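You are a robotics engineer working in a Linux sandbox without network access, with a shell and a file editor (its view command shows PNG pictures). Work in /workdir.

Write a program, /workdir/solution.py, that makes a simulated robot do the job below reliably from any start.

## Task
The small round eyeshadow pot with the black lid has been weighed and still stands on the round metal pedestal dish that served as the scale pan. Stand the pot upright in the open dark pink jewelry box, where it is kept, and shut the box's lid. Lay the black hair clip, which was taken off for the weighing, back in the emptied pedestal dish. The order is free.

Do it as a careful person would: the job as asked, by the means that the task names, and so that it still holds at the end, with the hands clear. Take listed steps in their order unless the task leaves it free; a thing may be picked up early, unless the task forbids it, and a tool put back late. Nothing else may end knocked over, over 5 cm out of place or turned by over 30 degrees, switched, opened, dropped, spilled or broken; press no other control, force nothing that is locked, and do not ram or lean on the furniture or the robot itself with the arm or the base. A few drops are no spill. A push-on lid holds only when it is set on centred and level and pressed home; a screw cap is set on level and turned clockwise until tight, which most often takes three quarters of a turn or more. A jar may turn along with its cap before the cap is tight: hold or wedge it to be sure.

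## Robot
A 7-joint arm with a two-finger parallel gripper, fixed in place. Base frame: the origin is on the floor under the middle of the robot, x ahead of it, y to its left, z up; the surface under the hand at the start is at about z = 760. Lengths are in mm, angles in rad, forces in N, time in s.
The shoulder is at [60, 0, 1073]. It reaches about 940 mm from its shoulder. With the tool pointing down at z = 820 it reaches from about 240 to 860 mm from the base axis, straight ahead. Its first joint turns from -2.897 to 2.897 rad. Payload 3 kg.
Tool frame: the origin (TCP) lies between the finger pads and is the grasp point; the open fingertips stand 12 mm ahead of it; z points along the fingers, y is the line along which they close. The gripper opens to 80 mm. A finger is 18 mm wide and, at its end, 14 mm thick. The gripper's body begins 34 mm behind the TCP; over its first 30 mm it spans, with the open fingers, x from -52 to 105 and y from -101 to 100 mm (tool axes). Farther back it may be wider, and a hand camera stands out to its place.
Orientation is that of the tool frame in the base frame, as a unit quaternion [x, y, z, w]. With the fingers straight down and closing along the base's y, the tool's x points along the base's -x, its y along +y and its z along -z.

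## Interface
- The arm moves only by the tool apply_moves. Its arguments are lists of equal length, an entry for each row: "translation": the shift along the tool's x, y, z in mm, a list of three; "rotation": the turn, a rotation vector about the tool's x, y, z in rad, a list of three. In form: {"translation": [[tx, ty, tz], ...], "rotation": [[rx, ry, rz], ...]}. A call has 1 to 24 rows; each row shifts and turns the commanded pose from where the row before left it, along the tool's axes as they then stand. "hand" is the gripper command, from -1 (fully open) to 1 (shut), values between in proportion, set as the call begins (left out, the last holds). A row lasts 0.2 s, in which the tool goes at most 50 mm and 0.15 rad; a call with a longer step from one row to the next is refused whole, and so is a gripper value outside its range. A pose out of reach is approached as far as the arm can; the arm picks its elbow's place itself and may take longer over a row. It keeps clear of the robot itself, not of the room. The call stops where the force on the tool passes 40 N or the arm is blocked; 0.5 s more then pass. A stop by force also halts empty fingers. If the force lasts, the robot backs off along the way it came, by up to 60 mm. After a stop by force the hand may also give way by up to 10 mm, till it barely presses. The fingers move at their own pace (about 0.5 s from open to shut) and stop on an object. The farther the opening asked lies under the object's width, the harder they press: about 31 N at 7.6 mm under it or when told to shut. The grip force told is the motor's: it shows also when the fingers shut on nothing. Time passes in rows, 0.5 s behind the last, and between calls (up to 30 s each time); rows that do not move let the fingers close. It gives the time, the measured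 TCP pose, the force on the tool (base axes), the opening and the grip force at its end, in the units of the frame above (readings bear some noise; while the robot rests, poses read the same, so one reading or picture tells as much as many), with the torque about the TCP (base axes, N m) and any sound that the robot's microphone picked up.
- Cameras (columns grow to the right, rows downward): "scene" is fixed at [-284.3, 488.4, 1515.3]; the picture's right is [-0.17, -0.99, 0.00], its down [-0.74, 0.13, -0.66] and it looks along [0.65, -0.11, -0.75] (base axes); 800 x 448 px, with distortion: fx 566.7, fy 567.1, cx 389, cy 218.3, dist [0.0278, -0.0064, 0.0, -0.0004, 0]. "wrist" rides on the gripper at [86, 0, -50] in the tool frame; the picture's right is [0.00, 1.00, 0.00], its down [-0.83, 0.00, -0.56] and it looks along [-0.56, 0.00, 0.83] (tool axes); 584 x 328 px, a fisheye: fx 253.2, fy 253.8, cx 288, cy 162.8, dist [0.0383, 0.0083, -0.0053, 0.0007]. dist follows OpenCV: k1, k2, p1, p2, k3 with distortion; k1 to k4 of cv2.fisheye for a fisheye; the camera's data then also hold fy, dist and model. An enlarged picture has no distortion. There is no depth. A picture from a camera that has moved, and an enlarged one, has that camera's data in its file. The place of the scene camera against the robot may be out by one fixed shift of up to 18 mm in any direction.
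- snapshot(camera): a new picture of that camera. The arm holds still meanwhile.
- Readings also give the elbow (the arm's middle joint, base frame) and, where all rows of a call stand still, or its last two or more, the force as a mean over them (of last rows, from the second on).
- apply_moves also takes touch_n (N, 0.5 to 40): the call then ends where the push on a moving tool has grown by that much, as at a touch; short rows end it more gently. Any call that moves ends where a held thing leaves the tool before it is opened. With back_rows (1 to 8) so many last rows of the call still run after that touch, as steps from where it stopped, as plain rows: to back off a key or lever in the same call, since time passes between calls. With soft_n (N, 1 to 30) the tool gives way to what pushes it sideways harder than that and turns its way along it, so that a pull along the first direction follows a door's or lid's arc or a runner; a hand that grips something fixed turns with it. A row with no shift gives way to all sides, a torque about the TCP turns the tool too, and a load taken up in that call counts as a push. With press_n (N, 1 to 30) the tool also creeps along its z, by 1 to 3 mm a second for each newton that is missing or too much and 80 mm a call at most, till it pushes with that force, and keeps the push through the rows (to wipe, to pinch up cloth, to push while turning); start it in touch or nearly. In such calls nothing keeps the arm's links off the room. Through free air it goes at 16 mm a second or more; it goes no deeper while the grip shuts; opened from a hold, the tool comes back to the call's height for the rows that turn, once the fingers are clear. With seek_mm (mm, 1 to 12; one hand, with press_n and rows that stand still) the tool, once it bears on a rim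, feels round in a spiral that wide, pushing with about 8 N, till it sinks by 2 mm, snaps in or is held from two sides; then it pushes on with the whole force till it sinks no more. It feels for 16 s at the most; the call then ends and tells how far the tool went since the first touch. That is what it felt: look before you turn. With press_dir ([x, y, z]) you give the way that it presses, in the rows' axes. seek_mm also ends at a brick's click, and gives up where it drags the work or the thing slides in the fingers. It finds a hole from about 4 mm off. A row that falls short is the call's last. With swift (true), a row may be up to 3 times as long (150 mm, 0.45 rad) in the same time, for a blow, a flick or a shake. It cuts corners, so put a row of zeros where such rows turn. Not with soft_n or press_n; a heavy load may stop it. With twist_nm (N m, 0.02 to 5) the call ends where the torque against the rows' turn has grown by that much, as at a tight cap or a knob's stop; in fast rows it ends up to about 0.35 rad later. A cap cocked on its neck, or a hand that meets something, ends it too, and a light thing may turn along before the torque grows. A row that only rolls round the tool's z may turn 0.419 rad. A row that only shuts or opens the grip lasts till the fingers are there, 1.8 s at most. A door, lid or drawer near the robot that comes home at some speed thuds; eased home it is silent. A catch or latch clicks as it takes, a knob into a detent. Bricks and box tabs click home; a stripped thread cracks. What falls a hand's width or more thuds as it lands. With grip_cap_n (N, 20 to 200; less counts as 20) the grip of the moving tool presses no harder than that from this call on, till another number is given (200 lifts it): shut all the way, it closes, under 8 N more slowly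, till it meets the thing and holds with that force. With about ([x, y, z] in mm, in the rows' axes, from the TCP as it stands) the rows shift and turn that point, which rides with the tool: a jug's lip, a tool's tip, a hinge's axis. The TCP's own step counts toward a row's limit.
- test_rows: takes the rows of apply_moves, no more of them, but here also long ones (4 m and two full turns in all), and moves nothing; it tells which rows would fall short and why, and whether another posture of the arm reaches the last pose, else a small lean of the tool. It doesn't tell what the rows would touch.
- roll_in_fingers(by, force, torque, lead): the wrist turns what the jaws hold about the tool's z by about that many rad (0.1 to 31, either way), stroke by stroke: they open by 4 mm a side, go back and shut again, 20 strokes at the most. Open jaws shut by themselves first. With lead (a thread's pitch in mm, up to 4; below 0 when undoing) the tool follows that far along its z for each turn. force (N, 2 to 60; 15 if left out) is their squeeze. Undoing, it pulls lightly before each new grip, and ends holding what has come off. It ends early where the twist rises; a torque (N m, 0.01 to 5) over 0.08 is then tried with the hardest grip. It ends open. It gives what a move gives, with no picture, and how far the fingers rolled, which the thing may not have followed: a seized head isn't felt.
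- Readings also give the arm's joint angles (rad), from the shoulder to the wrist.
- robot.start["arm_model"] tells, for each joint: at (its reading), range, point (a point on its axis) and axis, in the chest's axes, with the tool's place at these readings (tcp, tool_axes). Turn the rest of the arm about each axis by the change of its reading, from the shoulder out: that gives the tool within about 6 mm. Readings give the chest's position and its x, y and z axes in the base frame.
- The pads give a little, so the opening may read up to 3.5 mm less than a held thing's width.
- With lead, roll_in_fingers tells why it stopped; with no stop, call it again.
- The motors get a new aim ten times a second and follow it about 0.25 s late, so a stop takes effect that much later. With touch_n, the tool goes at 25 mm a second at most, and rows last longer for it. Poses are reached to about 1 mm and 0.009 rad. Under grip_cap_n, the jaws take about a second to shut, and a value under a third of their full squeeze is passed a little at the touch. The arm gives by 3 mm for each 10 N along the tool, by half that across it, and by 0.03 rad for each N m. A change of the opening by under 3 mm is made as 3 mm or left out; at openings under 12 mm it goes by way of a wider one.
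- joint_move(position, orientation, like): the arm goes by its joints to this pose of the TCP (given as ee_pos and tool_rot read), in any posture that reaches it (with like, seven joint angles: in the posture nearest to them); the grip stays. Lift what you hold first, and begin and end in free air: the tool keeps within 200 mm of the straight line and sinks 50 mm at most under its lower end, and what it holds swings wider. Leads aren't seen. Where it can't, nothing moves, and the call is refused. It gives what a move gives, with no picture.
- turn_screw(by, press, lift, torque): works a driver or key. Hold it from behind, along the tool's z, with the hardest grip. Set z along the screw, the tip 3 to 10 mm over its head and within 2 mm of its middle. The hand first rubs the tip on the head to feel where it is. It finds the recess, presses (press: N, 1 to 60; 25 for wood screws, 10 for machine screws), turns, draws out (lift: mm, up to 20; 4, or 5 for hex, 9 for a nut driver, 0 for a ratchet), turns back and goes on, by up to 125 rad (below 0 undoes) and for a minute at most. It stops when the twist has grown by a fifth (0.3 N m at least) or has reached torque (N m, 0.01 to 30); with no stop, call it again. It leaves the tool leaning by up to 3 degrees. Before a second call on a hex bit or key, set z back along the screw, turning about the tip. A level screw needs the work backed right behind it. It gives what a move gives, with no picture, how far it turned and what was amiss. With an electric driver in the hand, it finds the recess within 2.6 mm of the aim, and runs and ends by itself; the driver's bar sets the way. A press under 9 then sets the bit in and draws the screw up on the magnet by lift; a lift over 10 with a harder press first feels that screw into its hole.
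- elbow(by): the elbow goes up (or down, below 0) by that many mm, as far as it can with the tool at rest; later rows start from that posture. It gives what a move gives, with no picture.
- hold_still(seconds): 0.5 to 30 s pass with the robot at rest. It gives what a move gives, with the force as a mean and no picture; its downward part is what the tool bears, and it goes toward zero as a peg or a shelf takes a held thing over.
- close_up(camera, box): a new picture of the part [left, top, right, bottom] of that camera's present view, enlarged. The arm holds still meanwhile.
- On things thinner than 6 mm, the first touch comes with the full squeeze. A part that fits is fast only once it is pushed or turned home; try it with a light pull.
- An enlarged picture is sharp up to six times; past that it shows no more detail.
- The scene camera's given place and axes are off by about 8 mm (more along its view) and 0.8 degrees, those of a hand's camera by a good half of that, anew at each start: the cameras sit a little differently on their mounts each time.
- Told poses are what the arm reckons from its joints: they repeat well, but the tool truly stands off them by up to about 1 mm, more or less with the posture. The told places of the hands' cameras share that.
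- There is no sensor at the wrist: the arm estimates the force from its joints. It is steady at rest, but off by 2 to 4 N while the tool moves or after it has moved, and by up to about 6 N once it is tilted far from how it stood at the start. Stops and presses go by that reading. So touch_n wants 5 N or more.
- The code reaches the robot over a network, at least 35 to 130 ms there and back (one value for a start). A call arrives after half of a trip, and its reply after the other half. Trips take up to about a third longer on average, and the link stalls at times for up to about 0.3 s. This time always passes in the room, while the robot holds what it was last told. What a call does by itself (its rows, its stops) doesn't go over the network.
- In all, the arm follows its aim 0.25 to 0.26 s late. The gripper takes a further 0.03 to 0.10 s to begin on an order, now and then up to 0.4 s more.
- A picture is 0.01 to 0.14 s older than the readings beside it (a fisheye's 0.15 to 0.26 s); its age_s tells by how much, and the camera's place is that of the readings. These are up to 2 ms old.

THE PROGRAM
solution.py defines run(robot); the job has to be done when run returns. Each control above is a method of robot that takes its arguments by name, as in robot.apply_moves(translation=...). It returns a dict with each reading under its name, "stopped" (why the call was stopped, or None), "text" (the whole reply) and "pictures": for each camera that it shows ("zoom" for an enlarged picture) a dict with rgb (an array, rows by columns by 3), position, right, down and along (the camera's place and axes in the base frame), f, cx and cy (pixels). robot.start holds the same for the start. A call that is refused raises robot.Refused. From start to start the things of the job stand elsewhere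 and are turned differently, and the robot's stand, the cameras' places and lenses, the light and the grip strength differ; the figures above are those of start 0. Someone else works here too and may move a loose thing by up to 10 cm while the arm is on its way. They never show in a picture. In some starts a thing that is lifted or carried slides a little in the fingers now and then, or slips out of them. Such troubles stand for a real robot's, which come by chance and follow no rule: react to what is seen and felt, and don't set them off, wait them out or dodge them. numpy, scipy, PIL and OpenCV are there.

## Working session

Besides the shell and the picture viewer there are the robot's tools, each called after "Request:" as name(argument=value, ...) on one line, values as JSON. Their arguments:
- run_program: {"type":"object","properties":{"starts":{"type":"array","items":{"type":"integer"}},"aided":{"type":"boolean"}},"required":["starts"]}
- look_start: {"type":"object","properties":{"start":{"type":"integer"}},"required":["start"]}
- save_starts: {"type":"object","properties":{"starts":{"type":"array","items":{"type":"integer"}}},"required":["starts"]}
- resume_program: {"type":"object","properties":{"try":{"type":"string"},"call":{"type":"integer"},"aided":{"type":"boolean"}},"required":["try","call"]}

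Start 0 reads:
t: 0.0
ee_pos: [343.1, 345.7, 1128.7]
tool_rot: [0.0, 1.0, 0.0, 0.0]
ft_force: [0.0, 0.0, 0.0]
ft_torque: [0.0, 0.0, 0.0]
finger_gap: 80.1
finger_force: 0.0
joint angles: [0.881, -0.344, 0.002, 2.286, 0.0, 1.199, 0.883]
elbow: [42.0, -22.0, 1398.0]
chest position: [-0.1, -0.4, 1073.2]
chest axes: [[1.0, 0.0004, 0.0], [-0.0004, 1.0, 0.0], [0.0, 0.0, 1.0]]
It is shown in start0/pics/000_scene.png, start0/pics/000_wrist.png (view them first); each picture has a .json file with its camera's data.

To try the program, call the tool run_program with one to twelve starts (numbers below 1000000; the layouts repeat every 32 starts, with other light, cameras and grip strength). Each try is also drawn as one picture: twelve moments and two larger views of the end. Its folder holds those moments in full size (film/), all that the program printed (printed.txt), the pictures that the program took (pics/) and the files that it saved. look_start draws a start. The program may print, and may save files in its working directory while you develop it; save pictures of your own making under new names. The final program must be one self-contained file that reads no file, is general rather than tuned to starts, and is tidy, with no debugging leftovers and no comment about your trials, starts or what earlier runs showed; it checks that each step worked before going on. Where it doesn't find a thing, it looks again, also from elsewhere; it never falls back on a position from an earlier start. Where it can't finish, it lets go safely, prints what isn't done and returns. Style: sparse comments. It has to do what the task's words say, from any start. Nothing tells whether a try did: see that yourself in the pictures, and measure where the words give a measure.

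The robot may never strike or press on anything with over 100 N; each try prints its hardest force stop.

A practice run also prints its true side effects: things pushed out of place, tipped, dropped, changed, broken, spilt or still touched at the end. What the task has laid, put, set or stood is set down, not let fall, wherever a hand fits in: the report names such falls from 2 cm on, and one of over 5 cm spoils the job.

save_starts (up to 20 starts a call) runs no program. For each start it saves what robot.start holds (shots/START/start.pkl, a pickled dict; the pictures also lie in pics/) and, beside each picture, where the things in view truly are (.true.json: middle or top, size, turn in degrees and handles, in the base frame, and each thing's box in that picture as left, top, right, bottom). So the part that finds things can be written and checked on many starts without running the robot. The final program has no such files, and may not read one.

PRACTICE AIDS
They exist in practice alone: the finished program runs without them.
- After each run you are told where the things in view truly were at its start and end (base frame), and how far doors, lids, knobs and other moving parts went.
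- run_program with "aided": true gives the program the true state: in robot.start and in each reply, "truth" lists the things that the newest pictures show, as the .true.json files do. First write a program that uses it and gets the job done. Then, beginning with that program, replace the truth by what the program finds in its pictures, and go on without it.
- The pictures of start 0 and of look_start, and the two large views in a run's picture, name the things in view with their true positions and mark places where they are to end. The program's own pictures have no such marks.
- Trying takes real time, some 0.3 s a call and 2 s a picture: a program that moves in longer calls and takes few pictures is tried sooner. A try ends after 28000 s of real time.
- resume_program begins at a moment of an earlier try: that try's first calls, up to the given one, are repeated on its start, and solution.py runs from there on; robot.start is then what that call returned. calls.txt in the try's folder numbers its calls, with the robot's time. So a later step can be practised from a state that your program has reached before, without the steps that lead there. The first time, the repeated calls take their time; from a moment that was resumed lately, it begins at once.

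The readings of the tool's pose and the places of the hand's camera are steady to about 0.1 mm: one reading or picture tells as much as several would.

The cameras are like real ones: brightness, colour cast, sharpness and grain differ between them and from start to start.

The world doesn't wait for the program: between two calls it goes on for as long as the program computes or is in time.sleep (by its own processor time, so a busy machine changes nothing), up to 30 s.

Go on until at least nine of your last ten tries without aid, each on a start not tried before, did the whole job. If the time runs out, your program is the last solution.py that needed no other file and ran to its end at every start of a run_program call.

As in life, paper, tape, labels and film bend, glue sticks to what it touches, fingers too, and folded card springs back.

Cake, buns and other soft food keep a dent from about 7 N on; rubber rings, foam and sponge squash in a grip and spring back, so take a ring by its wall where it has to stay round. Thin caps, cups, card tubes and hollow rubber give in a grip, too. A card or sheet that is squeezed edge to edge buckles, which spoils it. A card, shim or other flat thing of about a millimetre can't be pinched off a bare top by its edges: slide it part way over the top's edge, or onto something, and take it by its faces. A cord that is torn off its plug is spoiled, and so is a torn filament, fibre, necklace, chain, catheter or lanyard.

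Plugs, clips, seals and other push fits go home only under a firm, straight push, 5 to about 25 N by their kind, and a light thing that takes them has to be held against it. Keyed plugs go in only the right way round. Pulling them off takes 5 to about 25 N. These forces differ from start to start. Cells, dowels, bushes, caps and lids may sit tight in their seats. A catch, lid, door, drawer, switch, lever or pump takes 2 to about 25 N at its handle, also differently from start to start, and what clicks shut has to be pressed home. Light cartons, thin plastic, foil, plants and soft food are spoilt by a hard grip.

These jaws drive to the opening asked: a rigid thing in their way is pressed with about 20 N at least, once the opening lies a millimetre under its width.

```bash
cd /workdir; ls -laR . | head -50; cat start0/pics/*.json; nproc; python3 -c "import cv2, scipy, numpy; print(cv2.__version__, scipy.__version__, numpy.__version__)"; pip list 2>/dev/null
```

```text
.:
total 16
drwxr-xr-x  4 agent agent 4096 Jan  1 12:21 .
drwxr-xr-x 22 root  root  4096 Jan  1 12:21 ..
drwxr-xr-x  2 agent agent 4096 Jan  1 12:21 pics
drwxr-xr-x  3 agent agent 4096 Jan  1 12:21 start0

./pics:
total 8
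drwxr-xr-x 2 agent agent 4096 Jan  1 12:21 .
drwxr-xr-x 4 agent agent 4096 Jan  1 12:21 ..

./start0:
total 12
drwxr-xr-x 3 agent agent 4096 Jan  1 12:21 .
drwxr-xr-x 4 agent agent 4096 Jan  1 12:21 ..
drwxr-xr-x 2 agent agent 4096 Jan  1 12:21 pics

./start0/pics:
total 768
drwxr-xr-x 2 agent agent   4096 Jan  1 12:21 .
drwxr-xr-x 3 agent agent   4096 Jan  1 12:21 ..
-rw-r--r-- 1 agent agent    272 Jan  1  1970 000_scene.json
-rw-r--r-- 1 agent agent 487215 Jan  1  1970 000_scene.png
-rw-r--r-- 1 agent agent    270 Jan  1  1970 000_wrist.json
-rw-r--r-- 1 agent agent 282546 Jan  1  1970 000_wrist.png
{"position": [-284.3, 488.4, 1515.3], "right": [-0.1685, -0.9857, 0.0], "down": [-0.7372, 0.126, -0.6638], "along": [0.6543, -0.1119, -0.7479], "f": 566.7, "cx": 389.0, "cy": 218.3, "fy": 567.1, "dist": [0.0278, -0.0064, 0.0, -0.0004, 0], "model": "radial", "age_s": 0.11}{"position": [257.6, 345.2, 1178.5], "right": [-0.0001, 1.0, 0.0006], "down": [0.8261, -0.0004, 0.5635], "along": [0.5635, 0.0005, -0.8261], "f": 253.2, "cx": 288.0, "cy": 162.8, "fy": 253.8, "dist": [0.0383, 0.0083, -0.0053, 0.0007], "model": "fisheye", "age_s": 0.223}2
4.12.0 1.16.1 2.3.5
```

View /workdir/start0/pics/000_scene.png

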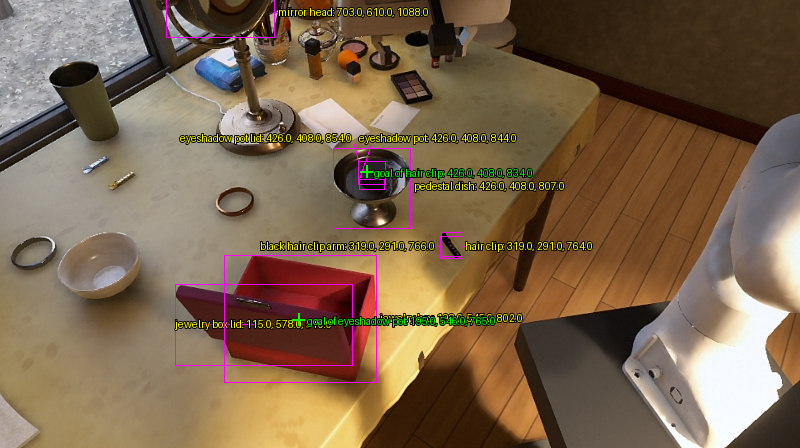

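View /workdir/start0/pics/000_wrist.png

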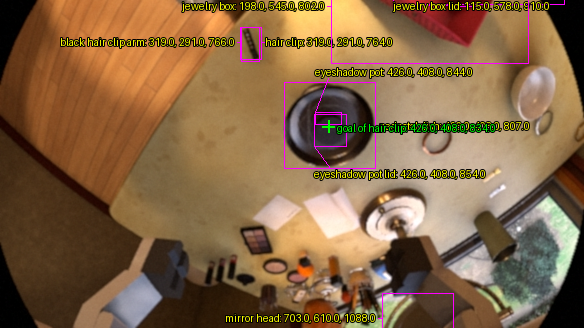

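Request:
save_starts(starts=[0,1,2,3,4,5,6,7,8,9,10,11,12,13,14,15,16,17,18,19])

```text
shots/0: start.pkl, pics/000_scene.true.json, pics/000_wrist.true.json
shots/1: start.pkl, pics/000_scene.true.json, pics/000_wrist.true.json
shots/2: start.pkl, pics/000_scene.true.json, pics/000_wrist.true.json
shots/3: start.pkl, pics/000_scene.true.json, pics/000_wrist.true.json
shots/4: start.pkl, pics/000_scene.true.json, pics/000_wrist.true.json
shots/5: start.pkl, pics/000_scene.true.json, pics/000_wrist.true.json
shots/6: start.pkl, pics/000_scene.true.json, pics/000_wrist.true.json
shots/7: start.pkl, pics/000_scene.true.json, pics/000_wrist.true.json
shots/8: start.pkl, pics/000_scene.true.json, pics/000_wrist.true.json
shots/9: start.pkl, pics/000_scene.true.json, pics/000_wrist.true.json
shots/10: start.pkl, pics/000_scene.true.json, pics/000_wrist.true.json
shots/11: start.pkl, pics/000_scene.true.json, pics/000_wrist.true.json
shots/12: start.pkl, pics/000_scene.true.json, pics/000_wrist.true.json
shots/13: start.pkl, pics/000_scene.true.json, pics/000_wrist.true.json
shots/14: start.pkl, pics/000_scene.true.json, pics/000_wrist.true.json
shots/15: start.pkl, pics/000_scene.true.json, pics/000_wrist.true.json
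shots/16: start.pkl, pics/000_scene.true.json, pics/000_wrist.true.json
shots/17: start.pkl, pics/000_scene.true.json, pics/000_wrist.true.json
shots/18: start.pkl, pics/000_scene.true.json, pics/000_wrist.true.json
shots/19: start.pkl, pics/000_scene.true.json, pics/000_wrist.true.json
```

```bash
cd /workdir; ls -R shots/0; cat shots/0/pics/000_scene.true.json; echo; cat shots/0/pics/000_wrist.true.json; python3 -c "
import pickle
d=pickle.load(open('shots/0/start.pkl','rb'))
for k,v in d.items():
    if k=='pictures':
        for c,p in v.items(): print(c,{a:(b.shape if hasattr(b,'shape') and b.ndim>1 else b) for a,b in p.items()})
    else: print(k,repr(v))
"
```

```text
shots/0:
pics
start.pkl

shots/0/pics:
000_scene.json
000_scene.png
000_scene.true.json
000_wrist.json
000_wrist.png
000_wrist.true.json
{"time_s": 0.0, "things": [{"name": "eyeshadow pot", "centre": [426.0, 408.0, 844.0], "size": [44.0, 43.0, 21.0], "yaw": -45.0, "tilt": 0, "foot_top_z": [834.0, 855.0], "box": [359, 179, 384, 189]}, {"name": "case", "top": [195.0, 546.0, 765.0], "size": [180.0, 120.0], "yaw": 68.0}, {"name": "jewelry box lid", "centre": [115.0, 578.0, 910.0], "handles": [[101.0, 584.0, 984.0]], "moves": "turns", "axis": [-0.37, -0.93, 0.0], "pivot": [133.0, 571.0, 845.0], "now": 100.0, "shut_open": [0.0, 100.0], "box": [175, 284, 352, 365]}, {"name": "hair clip", "centre": [319.0, 291.0, 764.0], "size": [52.0, 11.0, 7.0], "yaw": -162.0, "tilt": 0, "foot_top_z": [760.0, 767.0], "box": [440, 236, 461, 258]}, {"name": "clip stand", "top": [426.0, 408.0, 834.0], "size": [80.0, 80.0], "yaw": -45.0}, {"name": "eyeshadow pot lid", "centre": [426.0, 408.0, 854.0], "size": [45.0, 45.0, 11.0], "yaw": -45.0, "tilt": 0, "foot_top_z": [848.0, 859.0], "box": [358, 161, 385, 184]}, {"name": "pedestal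 dish", "centre": [426.0, 408.0, 807.0], "size": [132.0, 129.0, 93.0], "yaw": -45.0, "tilt": 0, "foot_top_z": [760.0, 853.0], "box": [333, 148, 410, 228]}, {"name": "black hair clip arm", "centre": [319.0, 291.0, 766.0], "moves": "turns", "axis": [-0.3, 0.95, 0.0], "pivot": [328.0, 294.0, 765.0], "now": -0.0, "shut_open": [0.0, 24.0], "box": [441, 232, 461, 256]}, {"name": "jewelry box", "centre": [198.0, 545.0, 802.0], "size": [190.0, 136.0, 85.0], "yaw": 68.0, "tilt": 0, "foot_top_z": [760.0, 845.0], "box": [224, 255, 376, 382]}, {"name": "mirror head", "centre": [703.0, 610.0, 1088.0], "handles": [[703.0, 610.0, 1185.0]], "moves": "turns", "axis": [-0.71, 0.71, 0.0], "pivot": [703.0, 610.0, 1088.0], "now": -0.0, "shut_open": [0.0, 180.0], "box": [166, -15, 274, 37]}]}
{"time_s": 0.0, "things": [{"name": "eyeshadow pot", "centre": [426.0, 408.0, 844.0], "size": [44.0, 43.0, 21.0], "yaw": -45.0, "tilt": 0, "foot_top_z": [834.0, 855.0], "box": [315, 112, 341, 124]}, {"name": "case", "top": [195.0, 546.0, 765.0], "size": [180.0, 120.0], "yaw": 68.0}, {"name": "jewelry box lid", "centre": [115.0, 578.0, 910.0], "handles": [[101.0, 584.0, 984.0]], "moves": "turns", "axis": [-0.37, -0.93, 0.0], "pivot": [133.0, 571.0, 845.0], "now": 100.0, "shut_open": [0.0, 100.0], "box": [393, -129, 564, 4]}, {"name": "hair clip", "centre": [319.0, 291.0, 764.0], "size": [52.0, 11.0, 7.0], "yaw": -162.0, "tilt": 0, "foot_top_z": [760.0, 767.0], "box": [240, 27, 261, 59]}, {"name": "clip stand", "top": [426.0, 408.0, 834.0], "size": [80.0, 80.0], "yaw": -45.0}, {"name": "eyeshadow pot lid", "centre": [426.0, 408.0, 854.0], "size": [45.0, 45.0, 11.0], "yaw": -45.0, "tilt": 0, "foot_top_z": [848.0, 859.0], "box": [314, 114, 346, 146]}, {"name": "pedestal dish", "centre": [426.0, 408.0, 807.0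], "size": [132.0, 129.0, 93.0], "yaw": -45.0, "tilt": 0, "foot_top_z": [760.0, 853.0], "box": [284, 82, 375, 168]}, {"name": "black hair clip arm", "centre": [319.0, 291.0, 766.0], "moves": "turns", "axis": [-0.3, 0.95, 0.0], "pivot": [328.0, 294.0, 765.0], "now": -0.0, "shut_open": [0.0, 24.0], "box": [241, 27, 259, 61]}, {"name": "jewelry box", "centre": [198.0, 545.0, 802.0], "size": [190.0, 136.0, 85.0], "yaw": 68.0, "tilt": 0, "foot_top_z": [760.0, 845.0], "box": [331, -117, 528, 63]}, {"name": "mirror head", "centre": [703.0, 610.0, 1088.0], "handles": [[703.0, 610.0, 1185.0]], "moves": "turns", "axis": [-0.71, 0.71, 0.0], "pivot": [703.0, 610.0, 1088.0], "now": -0.0, "shut_open": [0.0, 180.0], "box": [382, 293, 453, 367]}]}stopped None
text 't: 0.0\nee_pos: [343.1, 345.7, 1128.7]\ntool_rot: [0.0, 1.0, 0.0, 0.0]\nft_force: [0.0, 0.0, 0.0]\nft_torque: [0.0, 0.0, 0.0]\nfinger_gap: 80.1\nfinger_force: 0.0\njoint angles: [0.881, -0.344, 0.002, 2.286, 0.0, 1.199, 0.883]\nelbow: [42.0, -22.0, 1398.0]\nchest position: [-0.1, -0.4, 1073.2]\nchest axes: [[1.0, 0.0004, 0.0], [-0.0004, 1.0, 0.0], [0.0, 0.0, 1.0]]'
t 0.0
ee_pos [343.1, 345.7, 1128.7]
tool_rot [0.0, 1.0, 0.0, 0.0]
ft_force [0.0, 0.0, 0.0]
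ft_torque [0.0, 0.0, 0.0]
finger_gap 80.1
finger_force 0.0
joint angles [0.881, -0.344, 0.002, 2.286, 0.0, 1.199, 0.883]
elbow [42.0, -22.0, 1398.0]
chest position [-0.1, -0.4, 1073.2]
chest axes [[1.0, 0.0004, 0.0], [-0.0004, 1.0, 0.0], [0.0, 0.0, 1.0]]
scene {'position': array([-284.3,  488.4, 1515.3]), 'right': array([-0.1685, -0.9857,  0.    ]), 'down': array([-0.7372,  0.126 , -0.6638]), 'along': array([ 0.6543, -0.1119, -0.7479]), 'f': 566.7, 'cx': 389.0, 'cy': 218.3, 'fy': 567.1, 'dist': array([ 0.0278, -0.0064,  0.    , -0.0004,  0.    ]), 'model': 'radial', 'age_s': 0.11, 'rgb': (448, 800, 3)}
wrist {'position': array([ 257.6,  345.2, 1178.5]), 'right': array([-1.e-04,  1.e+00,  6.e-04]), 'down': array([ 8.261e-01, -4.000e-04,  5.635e-01]), 'along': array([ 5.635e-01,  5.000e-04, -8.261e-01]), 'f': 253.2, 'cx': 288.0, 'cy': 162.8, 'fy': 253.8, 'dist': array([ 0.0383,  0.0083, -0.0053,  0.0007]), 'model': 'fisheye', 'age_s': 0.223, 'rgb': (328, 584, 3)}
arm_model {'at': [0.88122, -0.34366, 0.00244, 2.28656, 0.00087, 1.19852, 0.88296], 'range': [[-2.86234, 2.86234], [-1.72788, 1.72788], [-2.86234, 2.86234], [0.10472, 3.03687], [-2.86234, 2.86234], [-0.57596, 3.12414], [-3.64774, 2.07694]], 'point': [[60.0, 0.0, 0.0], [60.0, 0.0, 0.0], [-7.8, -82.1, 297.5], [41.5, -22.1, 325.3], [287.6, 277.6, 262.6], [287.6, 277.6, 262.6], [343.4, 345.6, 155.6]], 'axis': [[0.0, 0.0, 1.0], [-0.7715, 0.6363, 0.0], [-0.2144, -0.26, 0.9415], [-0.7729, 0.6345, -0.0008], [0.5913, 0.7199, -0.3635], [-0.7728, 0.6347, -0.0001], [0.0002, 0.0001, -1.0]], 'slides': [False, False, False, False, False, False, False], 'tcp': [343.5, 345.6, 55.6], 'tool_axes': [[-1.0, -0.0002, -0.0002], [-0.0002, 1.0, 0.0001], [0.0002, 0.0001, -1.0]]}
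```

Request:
save_starts(starts=[20,21,22,23,24,25,26,27,28,29,30,31])

```text
shots/20: start.pkl, pics/000_scene.true.json, pics/000_wrist.true.json
shots/21: start.pkl, pics/000_scene.true.json, pics/000_wrist.true.json
shots/22: start.pkl, pics/000_scene.true.json, pics/000_wrist.true.json
shots/23: start.pkl, pics/000_scene.true.json, pics/000_wrist.true.json
shots/24: start.pkl, pics/000_scene.true.json, pics/000_wrist.true.json
shots/25: start.pkl, pics/000_scene.true.json, pics/000_wrist.true.json
shots/26: start.pkl, pics/000_scene.true.json, pics/000_wrist.true.json
shots/27: start.pkl, pics/000_scene.true.json, pics/000_wrist.true.json
shots/28: start.pkl, pics/000_scene.true.json, pics/000_wrist.true.json
shots/29: start.pkl, pics/000_scene.true.json, pics/000_wrist.true.json
shots/30: start.pkl, pics/000_scene.true.json, pics/000_wrist.true.json
shots/31: start.pkl, pics/000_scene.true.json, pics/000_wrist.true.json
```

```bash
cd /workdir; mkdir -p dev; cat > dev/summ.py <<'E'
import json,pickle,numpy as np
for s in range(32):
    d=pickle.load(open(f'shots/{s}/start.pkl','rb'))
    T={}
    for c in('scene','wrist'):
        for t in json.load(open(f'shots/{s}/pics/000_{c}.true.json'))['things']: T.setdefault(t['name'],t)
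    print(s,'ee',d['ee_pos'],d['tool_rot'],'cam',d['pictures']['scene']['position'],d['pictures']['scene']['f'],d['pictures']['scene']['rgb'].shape, d['pictures']['wrist']['f'],d['pictures']['wrist']['model'],d['pictures']['wrist']['rgb'].shape, d['chest position'])
    for n,t in T.items():
        if n in('mirror head','clip stand','black hair clip arm'): continue
        print('    ',n,{k:v for k,v in t.items() if k not in('name','box','moves','tilt')})
E
python3 dev/summ.py | head -90
```

```text
0 ee [343.1, 345.7, 1128.7] [0.0, 1.0, 0.0, 0.0] cam [-284.3  488.4 1515.3] 566.7 (448, 800, 3) 253.2 fisheye (328, 584, 3) [-0.1, -0.4, 1073.2]
     eyeshadow pot {'centre': [426.0, 408.0, 844.0], 'size': [44.0, 43.0, 21.0], 'yaw': -45.0, 'foot_top_z': [834.0, 855.0]}
     case {'top': [195.0, 546.0, 765.0], 'size': [180.0, 120.0], 'yaw': 68.0}
     jewelry box lid {'centre': [115.0, 578.0, 910.0], 'handles': [[101.0, 584.0, 984.0]], 'axis': [-0.37, -0.93, 0.0], 'pivot': [133.0, 571.0, 845.0], 'now': 100.0, 'shut_open': [0.0, 100.0]}
     hair clip {'centre': [319.0, 291.0, 764.0], 'size': [52.0, 11.0, 7.0], 'yaw': -162.0, 'foot_top_z': [760.0, 767.0]}
     eyeshadow pot lid {'centre': [426.0, 408.0, 854.0], 'size': [45.0, 45.0, 11.0], 'yaw': -45.0, 'foot_top_z': [848.0, 859.0]}
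     pedestal dish {'centre': [426.0, 408.0, 807.0], 'size': [132.0, 129.0, 93.0], 'yaw': -45.0, 'foot_top_z': [760.0, 853.0]}
     jewelry box {'centre': [198.0, 545.0, 802.0], 'size': [190.0, 136.0, 85.0], 'yaw': 68.0, 'foot_top_z': [760.0, 845.0]}
1 ee [-70.4, 446.8, 1195.1] [0.0, 1.0, 0.0, 0.0] cam [ 523.1   17.8 1543.5] 476.8 (448, 800, 3) 253.2 fisheye (328, 584, 3) [0.1, -0.2, 1072.9]
     eyeshadow pot {'centre': [440.0, 427.0, 844.0], 'size': [44.0, 43.0, 21.0], 'yaw': -45.0, 'foot_top_z': [834.0, 855.0]}
     case {'top': [97.0, 718.0, 765.0], 'size': [180.0, 120.0], 'yaw': -42.0}
     jewelry box lid {'centre': [155.0, 782.0, 910.0], 'handles': [[165.0, 793.0, 984.0]], 'axis': [-0.74, 0.67, 0.0], 'pivot': [141.0, 767.0, 845.0], 'now': 100.0, 'shut_open': [0.0, 100.0]}
     hair clip {'centre': [421.0, 562.0, 764.0], 'size': [52.0, 11.0, 7.0], 'yaw': -117.0, 'foot_top_z': [760.0, 767.0]}
2 ee [274.6, 318.7, 1212.5] [0.0, 1.0, 0.001, 0.0] cam [ 492.9  783.7 1479.2] 498.7 (448, 800, 3) 253.2 fisheye (328, 584, 3) [-0.0, -0.1, 1073.1]
     eyeshadow pot {'centre': [540.0, -55.0, 844.0], 'size': [44.0, 43.0, 21.0], 'yaw': -90.0, 'foot_top_z': [834.0, 855.0]}
     case {'top': [515.0, 352.0, 765.0], 'size': [180.0, 120.0], 'yaw': 118.0}
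     jewelry box lid {'centre': [439.0, 311.0, 910.0], 'handles': [[425.0, 304.0, 984.0]], 'axis': [0.47, -0.88, 0.0], 'pivot': [456.0, 321.0, 845.0], 'now': 100.0, 'shut_open': [0.0, 100.0]}
     hair clip {'centre': [427.0, -77.0, 764.0], 'size': [52.0, 11.0, 7.0], 'yaw': 147.0, 'foot_top_z': [760.0, 767.0]}
3 ee [458.1, 130.0, 1224.8] [0.0, 1.0, 0.0, 0.001] cam [ 985.2  463.9 1482.1] 594.4 (448, 800, 3) 253.2 fisheye (328, 584, 3) [0.0, -0.1, 1073.0]
     eyeshadow pot {'centre': [496.0, 409.0, 844.0], 'size': [44.0, 43.0, 21.0], 'yaw': -45.0, 'foot_top_z': [834.0, 855.0]}
     jewelry box lid {'centre': [413.0, 446.0, 910.0], 'handles': [[423.0, 434.0, 984.0]], 'axis': [0.77, 0.63, 0.0], 'pivot': [401.0, 461.0, 845.0], 'now': 100.0, 'shut_open': [0.0, 100.0]}
     hair clip {'centre': [129.0, 544.0, 764.0], 'size': [52.0, 11.0, 7.0], 'yaw': 4.0, 'foot_top_z': [760.0, 767.0]}
4 ee [185.1, 391.2, 1131.1] [0.0, 1.0, 0.0, 0.0] cam [-253.8  810.4 1462.1] 529.3 (448, 800, 3) 253.2 fisheye (328, 584, 3) [-0.0, -0.1, 1073.1]
     eyeshadow pot {'centre': [445.0, 431.0, 844.0], 'size': [44.0, 43.0, 21.0], 'yaw': -45.0, 'foot_top_z': [834.0, 855.0]}
     case {'top': [196.0, 700.0, 765.0], 'size': [180.0, 120.0], 'yaw': -139.0}
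     jewelry box lid {'centre': [254.0, 635.0, 910.0], 'handles': [[263.0, 624.0, 984.0]], 'axis': [0.75, 0.66, 0.0], 'pivot': [241.0, 650.0, 845.0], 'now': 100.0, 'shut_open': [0.0, 100.0]}
     hair clip {'centre': [413.0, 280.0, 764.0], 'size': [52.0, 11.0, 7.0], 'yaw': -41.0, 'foot_top_z': [760.0, 767.0]}
     eyeshadow pot lid {'centre': [445.0, 431.0, 854.0], 'size': [45.0, 45.0, 11.0], 'yaw': -45.0, 'foot_top_z': [848.0, 859.0]}
     pedestal dish {'centre': [445.0, 431.0, 807.0], 'size': [132.0, 129.0, 93.0], 'yaw': -45.0, 'foot_top_z': [760.0, 853.0]}
5 ee [212.4, 518.0, 1182.0] [0.0, 1.0, 0.0, 0.0] cam [ 614.6 -255.6 1723. ] 610.6 (448, 800, 3) 253.2 fisheye (328, 584, 3) [-0.2, -0.1, 1073.0]
     eyeshadow pot {'centre': [360.0, 417.0, 844.0], 'size': [44.0, 43.0, 21.0], 'yaw': -45.0, 'foot_top_z': [834.0, 855.0]}
     case {'top': [104.0, 603.0, 765.0], 'size': [180.0, 120.0], 'yaw': 37.0}
     jewelry box lid {'centre': [51.0, 672.0, 910.0], 'handles': [[42.0, 684.0, 984.0]], 'axis': [-0.8, -0.6, 0.0], 'pivot': [63.0, 657.0, 845.0], 'now': 100.0, 'shut_open': [0.0, 100.0]}
     hair clip {'centre': [326.0, 272.0, 764.0], 'size': [52.0, 11.0, 7.0], 'yaw': 8.0, 'foot_top_z': [760.0, 767.0]}
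     eyeshadow pot lid {'centre': [360.0, 417.0, 854.0], 'size': [45.0, 45.0, 11.0], 'yaw': -45.0, 'foot_top_z': [848.0, 859.0]}
     jewelry box {'centre': [106.0, 601.0, 802.0], 'size': [190.0, 136.0, 85.0], 'yaw': 37.0, 'foot_top_z': [760.0, 845.0]}
     pedestal dish {'centre': [360.0, 417.0, 807.0], 'size': [132.0, 129.0, 93.0], 'yaw': -45.0, 'foot_top_z': [760.0, 853.0]}
6 ee [48.1, 492.6, 1135.5] [0.0, 1.0, 0.001, 0.001] cam [ 443.4 1125.9 1390.3] 610.6 (448, 800, 3) 253.2 fisheye (328, 584, 3) [0.1, -0.0, 1073.1]
     eyeshadow pot {'centre': [415.0, 472.0, 844.0], 'size': [44.0, 43.0, 21.0], 'yaw': -45.0, 'foot_top_z': [834.0, 855.0]}
     case {'top': [52.0, 639.0, 765.0], 'size': [180.0, 120.0], 'yaw': 179.0}
     jewelry box lid {'centre': [50.0, 552.0, 910.0], 'handles': [[50.0, 537.0, 984.0]], 'axis': [1.0, -0.02, 0.0], 'pivot': [50.0, 572.0, 845.0], 'now': 100.0, 'shut_open': [0.0, 100.0]}
     hair clip {'centre': [315.0, 529.0, 764.0], 'size': [52.0, 11.0, 7.0], 'yaw': 22.0, 'foot_top_z': [760.0, 767.0]}
     jewelry box {'centre': [52.0, 642.0, 802.0], 'size': [190.0, 136.0, 85.0], 'yaw': 179.0, 'foot_top_z': [760.0, 845.0]}
7 ee [180.4, 457.5, 1131.9] [0.0, 1.0, 0.0, 0.0] cam [ 805.2  254.2 1452.1] 490.1 (448, 800, 3) 253.2 fisheye (328, 584, 3) [-0.0, -0.0, 1073.0]
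     eyeshadow pot {'centre': [413.0, 421.0, 844.0], 'size': [44.0, 43.0, 21.0], 'yaw': -45.0, 'foot_top_z': [834.0, 855.0]}
     case {'top': [181.0, 723.0, 765.0], 'size': [180.0, 120.0], 'yaw': 7.0}
     jewelry box lid {'centre': [170.0, 809.0, 910.0], 'handles': [[168.0, 823.0, 984.0]], 'axis': [-0.99, -0.12, 0.0], 'pivot': [173.0, 789.0, 845.0], 'now': 100.0, 'shut_open': [0.0, 100.0]}
     hair clip {'centre': [385.0, 547.0, 764.0], 'size': [52.0, 11.0, 7.0], 'yaw': -78.0, 'foot_top_z': [760.0, 767.0]}
     eyeshadow pot lid {'centre': [413.0, 421.0, 854.0], 'size': [45.0, 45.0, 11.0], 'yaw': -45.0, 'foot_top_z': [848.0, 859.0]}
     pedestal dish {'centre': [413.0, 421.0, 807.0], 'size': [132.0, 129.0, 93.0], 'yaw': -45.0, 'foot_top_z': [760.0, 853.0]}
     jewelry box {'centre': [181.0, 720.0, 802.0], 'size': [190.0, 136.0, 85.0], 'yaw': 7.0, 'foot_top_z': [760.0, 845.0]}
8 ee [219.7, 357.7, 1200.9] [0.001, 1.0, 0.001, -0.001] cam [ 274.9  880.8 1624.4] 574.5 (448, 800, 3) 253.2 fisheye (328, 584, 3) [0.0, 0.0, 1073.1]
     eyeshadow pot {'centre': [494.0, 341.0, 844.0], 'size': [44.0, 43.0, 21.0], 'yaw': -45.0, 'foot_top_z': [834.0, 855.0]}
     case {'top': [147.0, 585.0, 765.0], 'size': [180.0, 120.0], 'yaw': 169.0}
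     jewelry box lid {'centre': [131.0, 500.0, 910.0], 'handles': [[129.0, 486.0, 984.0]], 'axis': [0.98, -0.18, 0.0], 'pivot': [135.0, 520.0, 845.0], 'now': 100.0, 'shut_open': [0.0, 100.0]}
     hair clip {'centre': [298.0, 387.0, 764.0], 'size': [52.0, 11.0, 7.0], 'yaw': -39.0, 'foot_top_z': [760.0, 767.0]}
     eyeshadow pot lid {'centre': [494.0, 341.0, 854.0], 'size': [45.0, 45.0, 11.0], 'yaw': -45.0, 'foot_top_z': [848.0, 859.0]}
9 ee [313.2, 332.3, 1162.1] [0.0, 1.0, 0.0, 0.0] cam [  54.6  807.5 1392.2] 554.8 (448, 800, 3) 253.2 fisheye (328, 584, 3) [-0.1, 0.0, 1073.0]
     eyeshadow pot {'centre': [573.0, 40.0, 844.0], 'size': [44.0, 43.0, 21.0], 'yaw': -90.0, 'foot_top_z': [834.0, 855.0]}
     case {'top': [448.0, 412.0, 765.0], 'size': [180.0, 120.0], 'yaw': -95.0}
     jewelry box lid {'centre': [534.0, 405.0, 910.0], 'handles': [[549.0, 404.0, 984.0]], 'axis': [0.08, 1.0, 0.0], 'pivot': [515.0, 407.0, 845.0], 'now': 100.0, 'shut_open': [0.0, 100.0]}
     hair clip {'centre': [457.0, 201.0, 764.0], 'size': [52.0, 11.0, 7.0], 'yaw': 114.0, 'foot_top_z': [760.0, 767.0]}
     jewelry box {'centre': [445.0, 412.0, 802.0], 'size': [190.0, 136.0, 85.0], 'yaw': -95.0, 'foot_top_z': [760.0, 845.0]}
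10 ee [221.8, 431.8, 1189.0] [-0.001, 1.0, 0.0, 0.0] cam [-189.9  950.7 1592.8] 461.5 (448, 800, 3) 253.2 fisheye (328, 584, 3) [0.2, 0.1, 1073.0]
     eyeshadow pot {'centre': [375.0, 503.0, 844.0], 'size': [44.0, 43.0, 21.0], 'yaw': -45.0, 'foot_top_z': [834.0, 855.0]}
     case {'top': [46.0, 757.0, 765.0], 'size': [180.0, 120.0], 'yaw': -151.0}
     jewelry box lid {'centre': [88.0, 681.0, 910.0], 'handles': [[95.0, 668.0, 984.0]], 'axis': [0.88, 0.48, 0.0], 'pivot': [79.0, 698.0, 845.0], 'now': 100.0, 'shut_open': [0.0, 100.0]}
     hair clip {'centre': [162.0, 461.0, 764.0], 'size': [52.0, 11.0, 7.0], 'yaw': 53.0, 'foot_top_z': [760.0, 767.0]}
     eyeshadow pot lid {'centre': [375.0, 503.0, 854.0], 'size': [45.0, 45.0, 11.0], 'yaw': -45.0, 'foot_top_z': [848.0, 859.0]}
     pedestal dish {'centre': [375.0, 503.0, 807.0], 'size': [132.0, 129.0, 93.0], 'yaw': -45.0, 'foot_top_z': [760.0, 853.0]}
11 ee [399.8, 93.2, 1223.2] [0.0, 1.0, 0.0, 0.0] cam [ 792.   937.9 1819.6] 610.6 (448, 800, 3) 253.2 fisheye (328, 584, 3) [0.0, -0.1, 1073.1]
     eyeshadow pot {'centre': [540.0, -60.0, 844.0], 'size': [44.0, 43.0, 21.0], 'yaw': -90.0, 'foot_top_z': [834.0, 855.0]}
     case {'top': [470.0, 418.0, 765.0], 'size': [180.0, 120.0], 'yaw': 68.0}
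     jewelry box lid {'centre': [390.0, 450.0, 910.0], 'handles': [[376.0, 455.0, 984.0]], 'axis': [-0.37, -0.93, 0.0], 'pivot': [408.0, 443.0, 845.0], 'now': 100.0, 'shut_open': [0.0, 100.0]}
     hair clip {'centre': [434.0, 180.0, 764.0], 'size': [52.0, 11.0, 7.0], 'yaw': -54.0, 'foot_top_z': [760.0, 767.0]}
     eyeshadow pot lid {'centre': [540.0, -60.0, 854.0], 'size': [45.0, 45.0, 11.0], 'yaw': -90.0, 'foot_top_z': [848.0, 859.0]}
12 ee [330.9, 244.9, 1163.5] [0.0, 1.0, 0.0, -0.001] cam [-289.1  613.2 1449.6] 526.7 (448, 800, 3) 253.2 fisheye (328, 584, 3) [-0.2, -0.0, 1073.0]
     eyeshadow pot {'centre': [380.0, 384.0, 844.0], 'size': [44.0, 43.0, 21.0], 'yaw': -45.0, 'foot_top_z': [834.0, 855.0]}
     case {'top': [251.0, 601.0, 765.0], 'size': [180.0, 120.0], 'yaw': -26.0}
     jewelry box lid {'centre': [289.0, 679.0, 910.0], 'handles': [[296.0, 693.0, 984.0]], 'axis': [-0.9, 0.43, 0.0], 'pivot': [281.0, 661.0, 845.0], 'now': 100.0, 'shut_open': [0.0, 100.0]}
     hair clip {'centre': [149.0, 511.0, 764.0], 'size': [52.0, 11.0, 7.0], 'yaw': 68.0, 'foot_top_z': [760.0, 767.0]}
     eyeshadow pot lid {'centre': [380.0, 384.0, 854.0], 'size': [45.0, 45.0, 11.0], 'yaw': -45.0, 'foot_top_z': [848.0, 859.0]}
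     pedestal dish {'centre': [380.0, 384.0, 807.0], 'size': [132.0, 129.0, 93.0], 'yaw': -45.0, 'foot_top_z': [760.0, 853.0]}
13 ee [372.8, 312.8, 1140.7] [0.0, 1.0, 0.0, 0.0] cam [-451.2  565.9 1407.7] 502.7 (448, 800, 3) 253.2 fisheye (328, 584, 3) [0.1, 0.0, 1072.9]
     eyeshadow pot {'centre': [421.0, 414.0, 844.0], 'size': [44.0, 43.0, 21.0], 'yaw': -45.0, 'foot_top_z': [834.0, 855.0]}
     case {'top': [129.0, 639.0, 765.0], 'size': [180.0, 120.0], 'yaw': 95.0}
     jewelry box lid {'centre': [43.0, 632.0, 910.0], 'handles': [[28.0, 631.0, 984.0]], 'axis': [0.08, -1.0, 0.0], 'pivot': [63.0, 633.0, 845.0], 'now': 100.0, 'shut_open': [0.0, 100.0]}
     hair clip {'centre': [282.0, 391.0, 764.0], 'size': [52.0, 11.0, 7.0], 'yaw': 40.0, 'foot_top_z': [760.0, 767.0]}
     eyeshadow pot lid {'centre': [421.0, 414.0, 854.0], 'size': [45.0, 45.0, 11.0], 'yaw': -45.0, 'foot_top_z': [848.0, 859.0]}
     pedestal dish {'centre': [421.0, 414.0, 807.0], 'size': [132.0, 129.0, 93.0], 'yaw': -45.0, 'foot_top_z': [760.0, 853.0]}Traceback (most recent call last):
  File "/workdir/dev/summ.py", line 10, in <module>
    print('    ',n,{k:v for k,v in t.items() if k not in('name','box','moves','tilt')})
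    ~~~~~^^^^^^^^^^^^^^^^^^^^^^^^^^^^^^^^^^^^^^^^^^^^^^^^^^^^^^^^^^^^^^^^^^^^^^^^^^^^^^
BrokenPipeError: [Errno 32] Broken pipe
```

```bash
cd /workdir; cat > dev/mont.py <<'E'
import pickle,numpy as np,cv2
for cam,n,cols in(('scene',8,2),('wrist',16,3)):
  for b in range(0,32,n):
    ims=[]
    for s in range(b,b+n):
        im=pickle.load(open(f'shots/{s}/start.pkl','rb'))['pictures'][cam]['rgb'][:,:,::-1].copy()
        cv2.putText(im,str(s),(5,25),0,0.9,(0,255,0),2); ims.append(im)
    while len(ims)%cols: ims.append(ims[0]*0)
    cv2.imwrite(f'dev/m_{cam}_{b}.png',np.vstack([np.hstack(ims[i:i+cols]) for i in range(0,len(ims),cols)]))
E
python3 dev/mont.py; ls dev
```

```text
m_scene_0.png
m_scene_16.png
m_scene_24.png
m_scene_8.png
m_wrist_0.png
m_wrist_16.png
mont.py
summ.py
```

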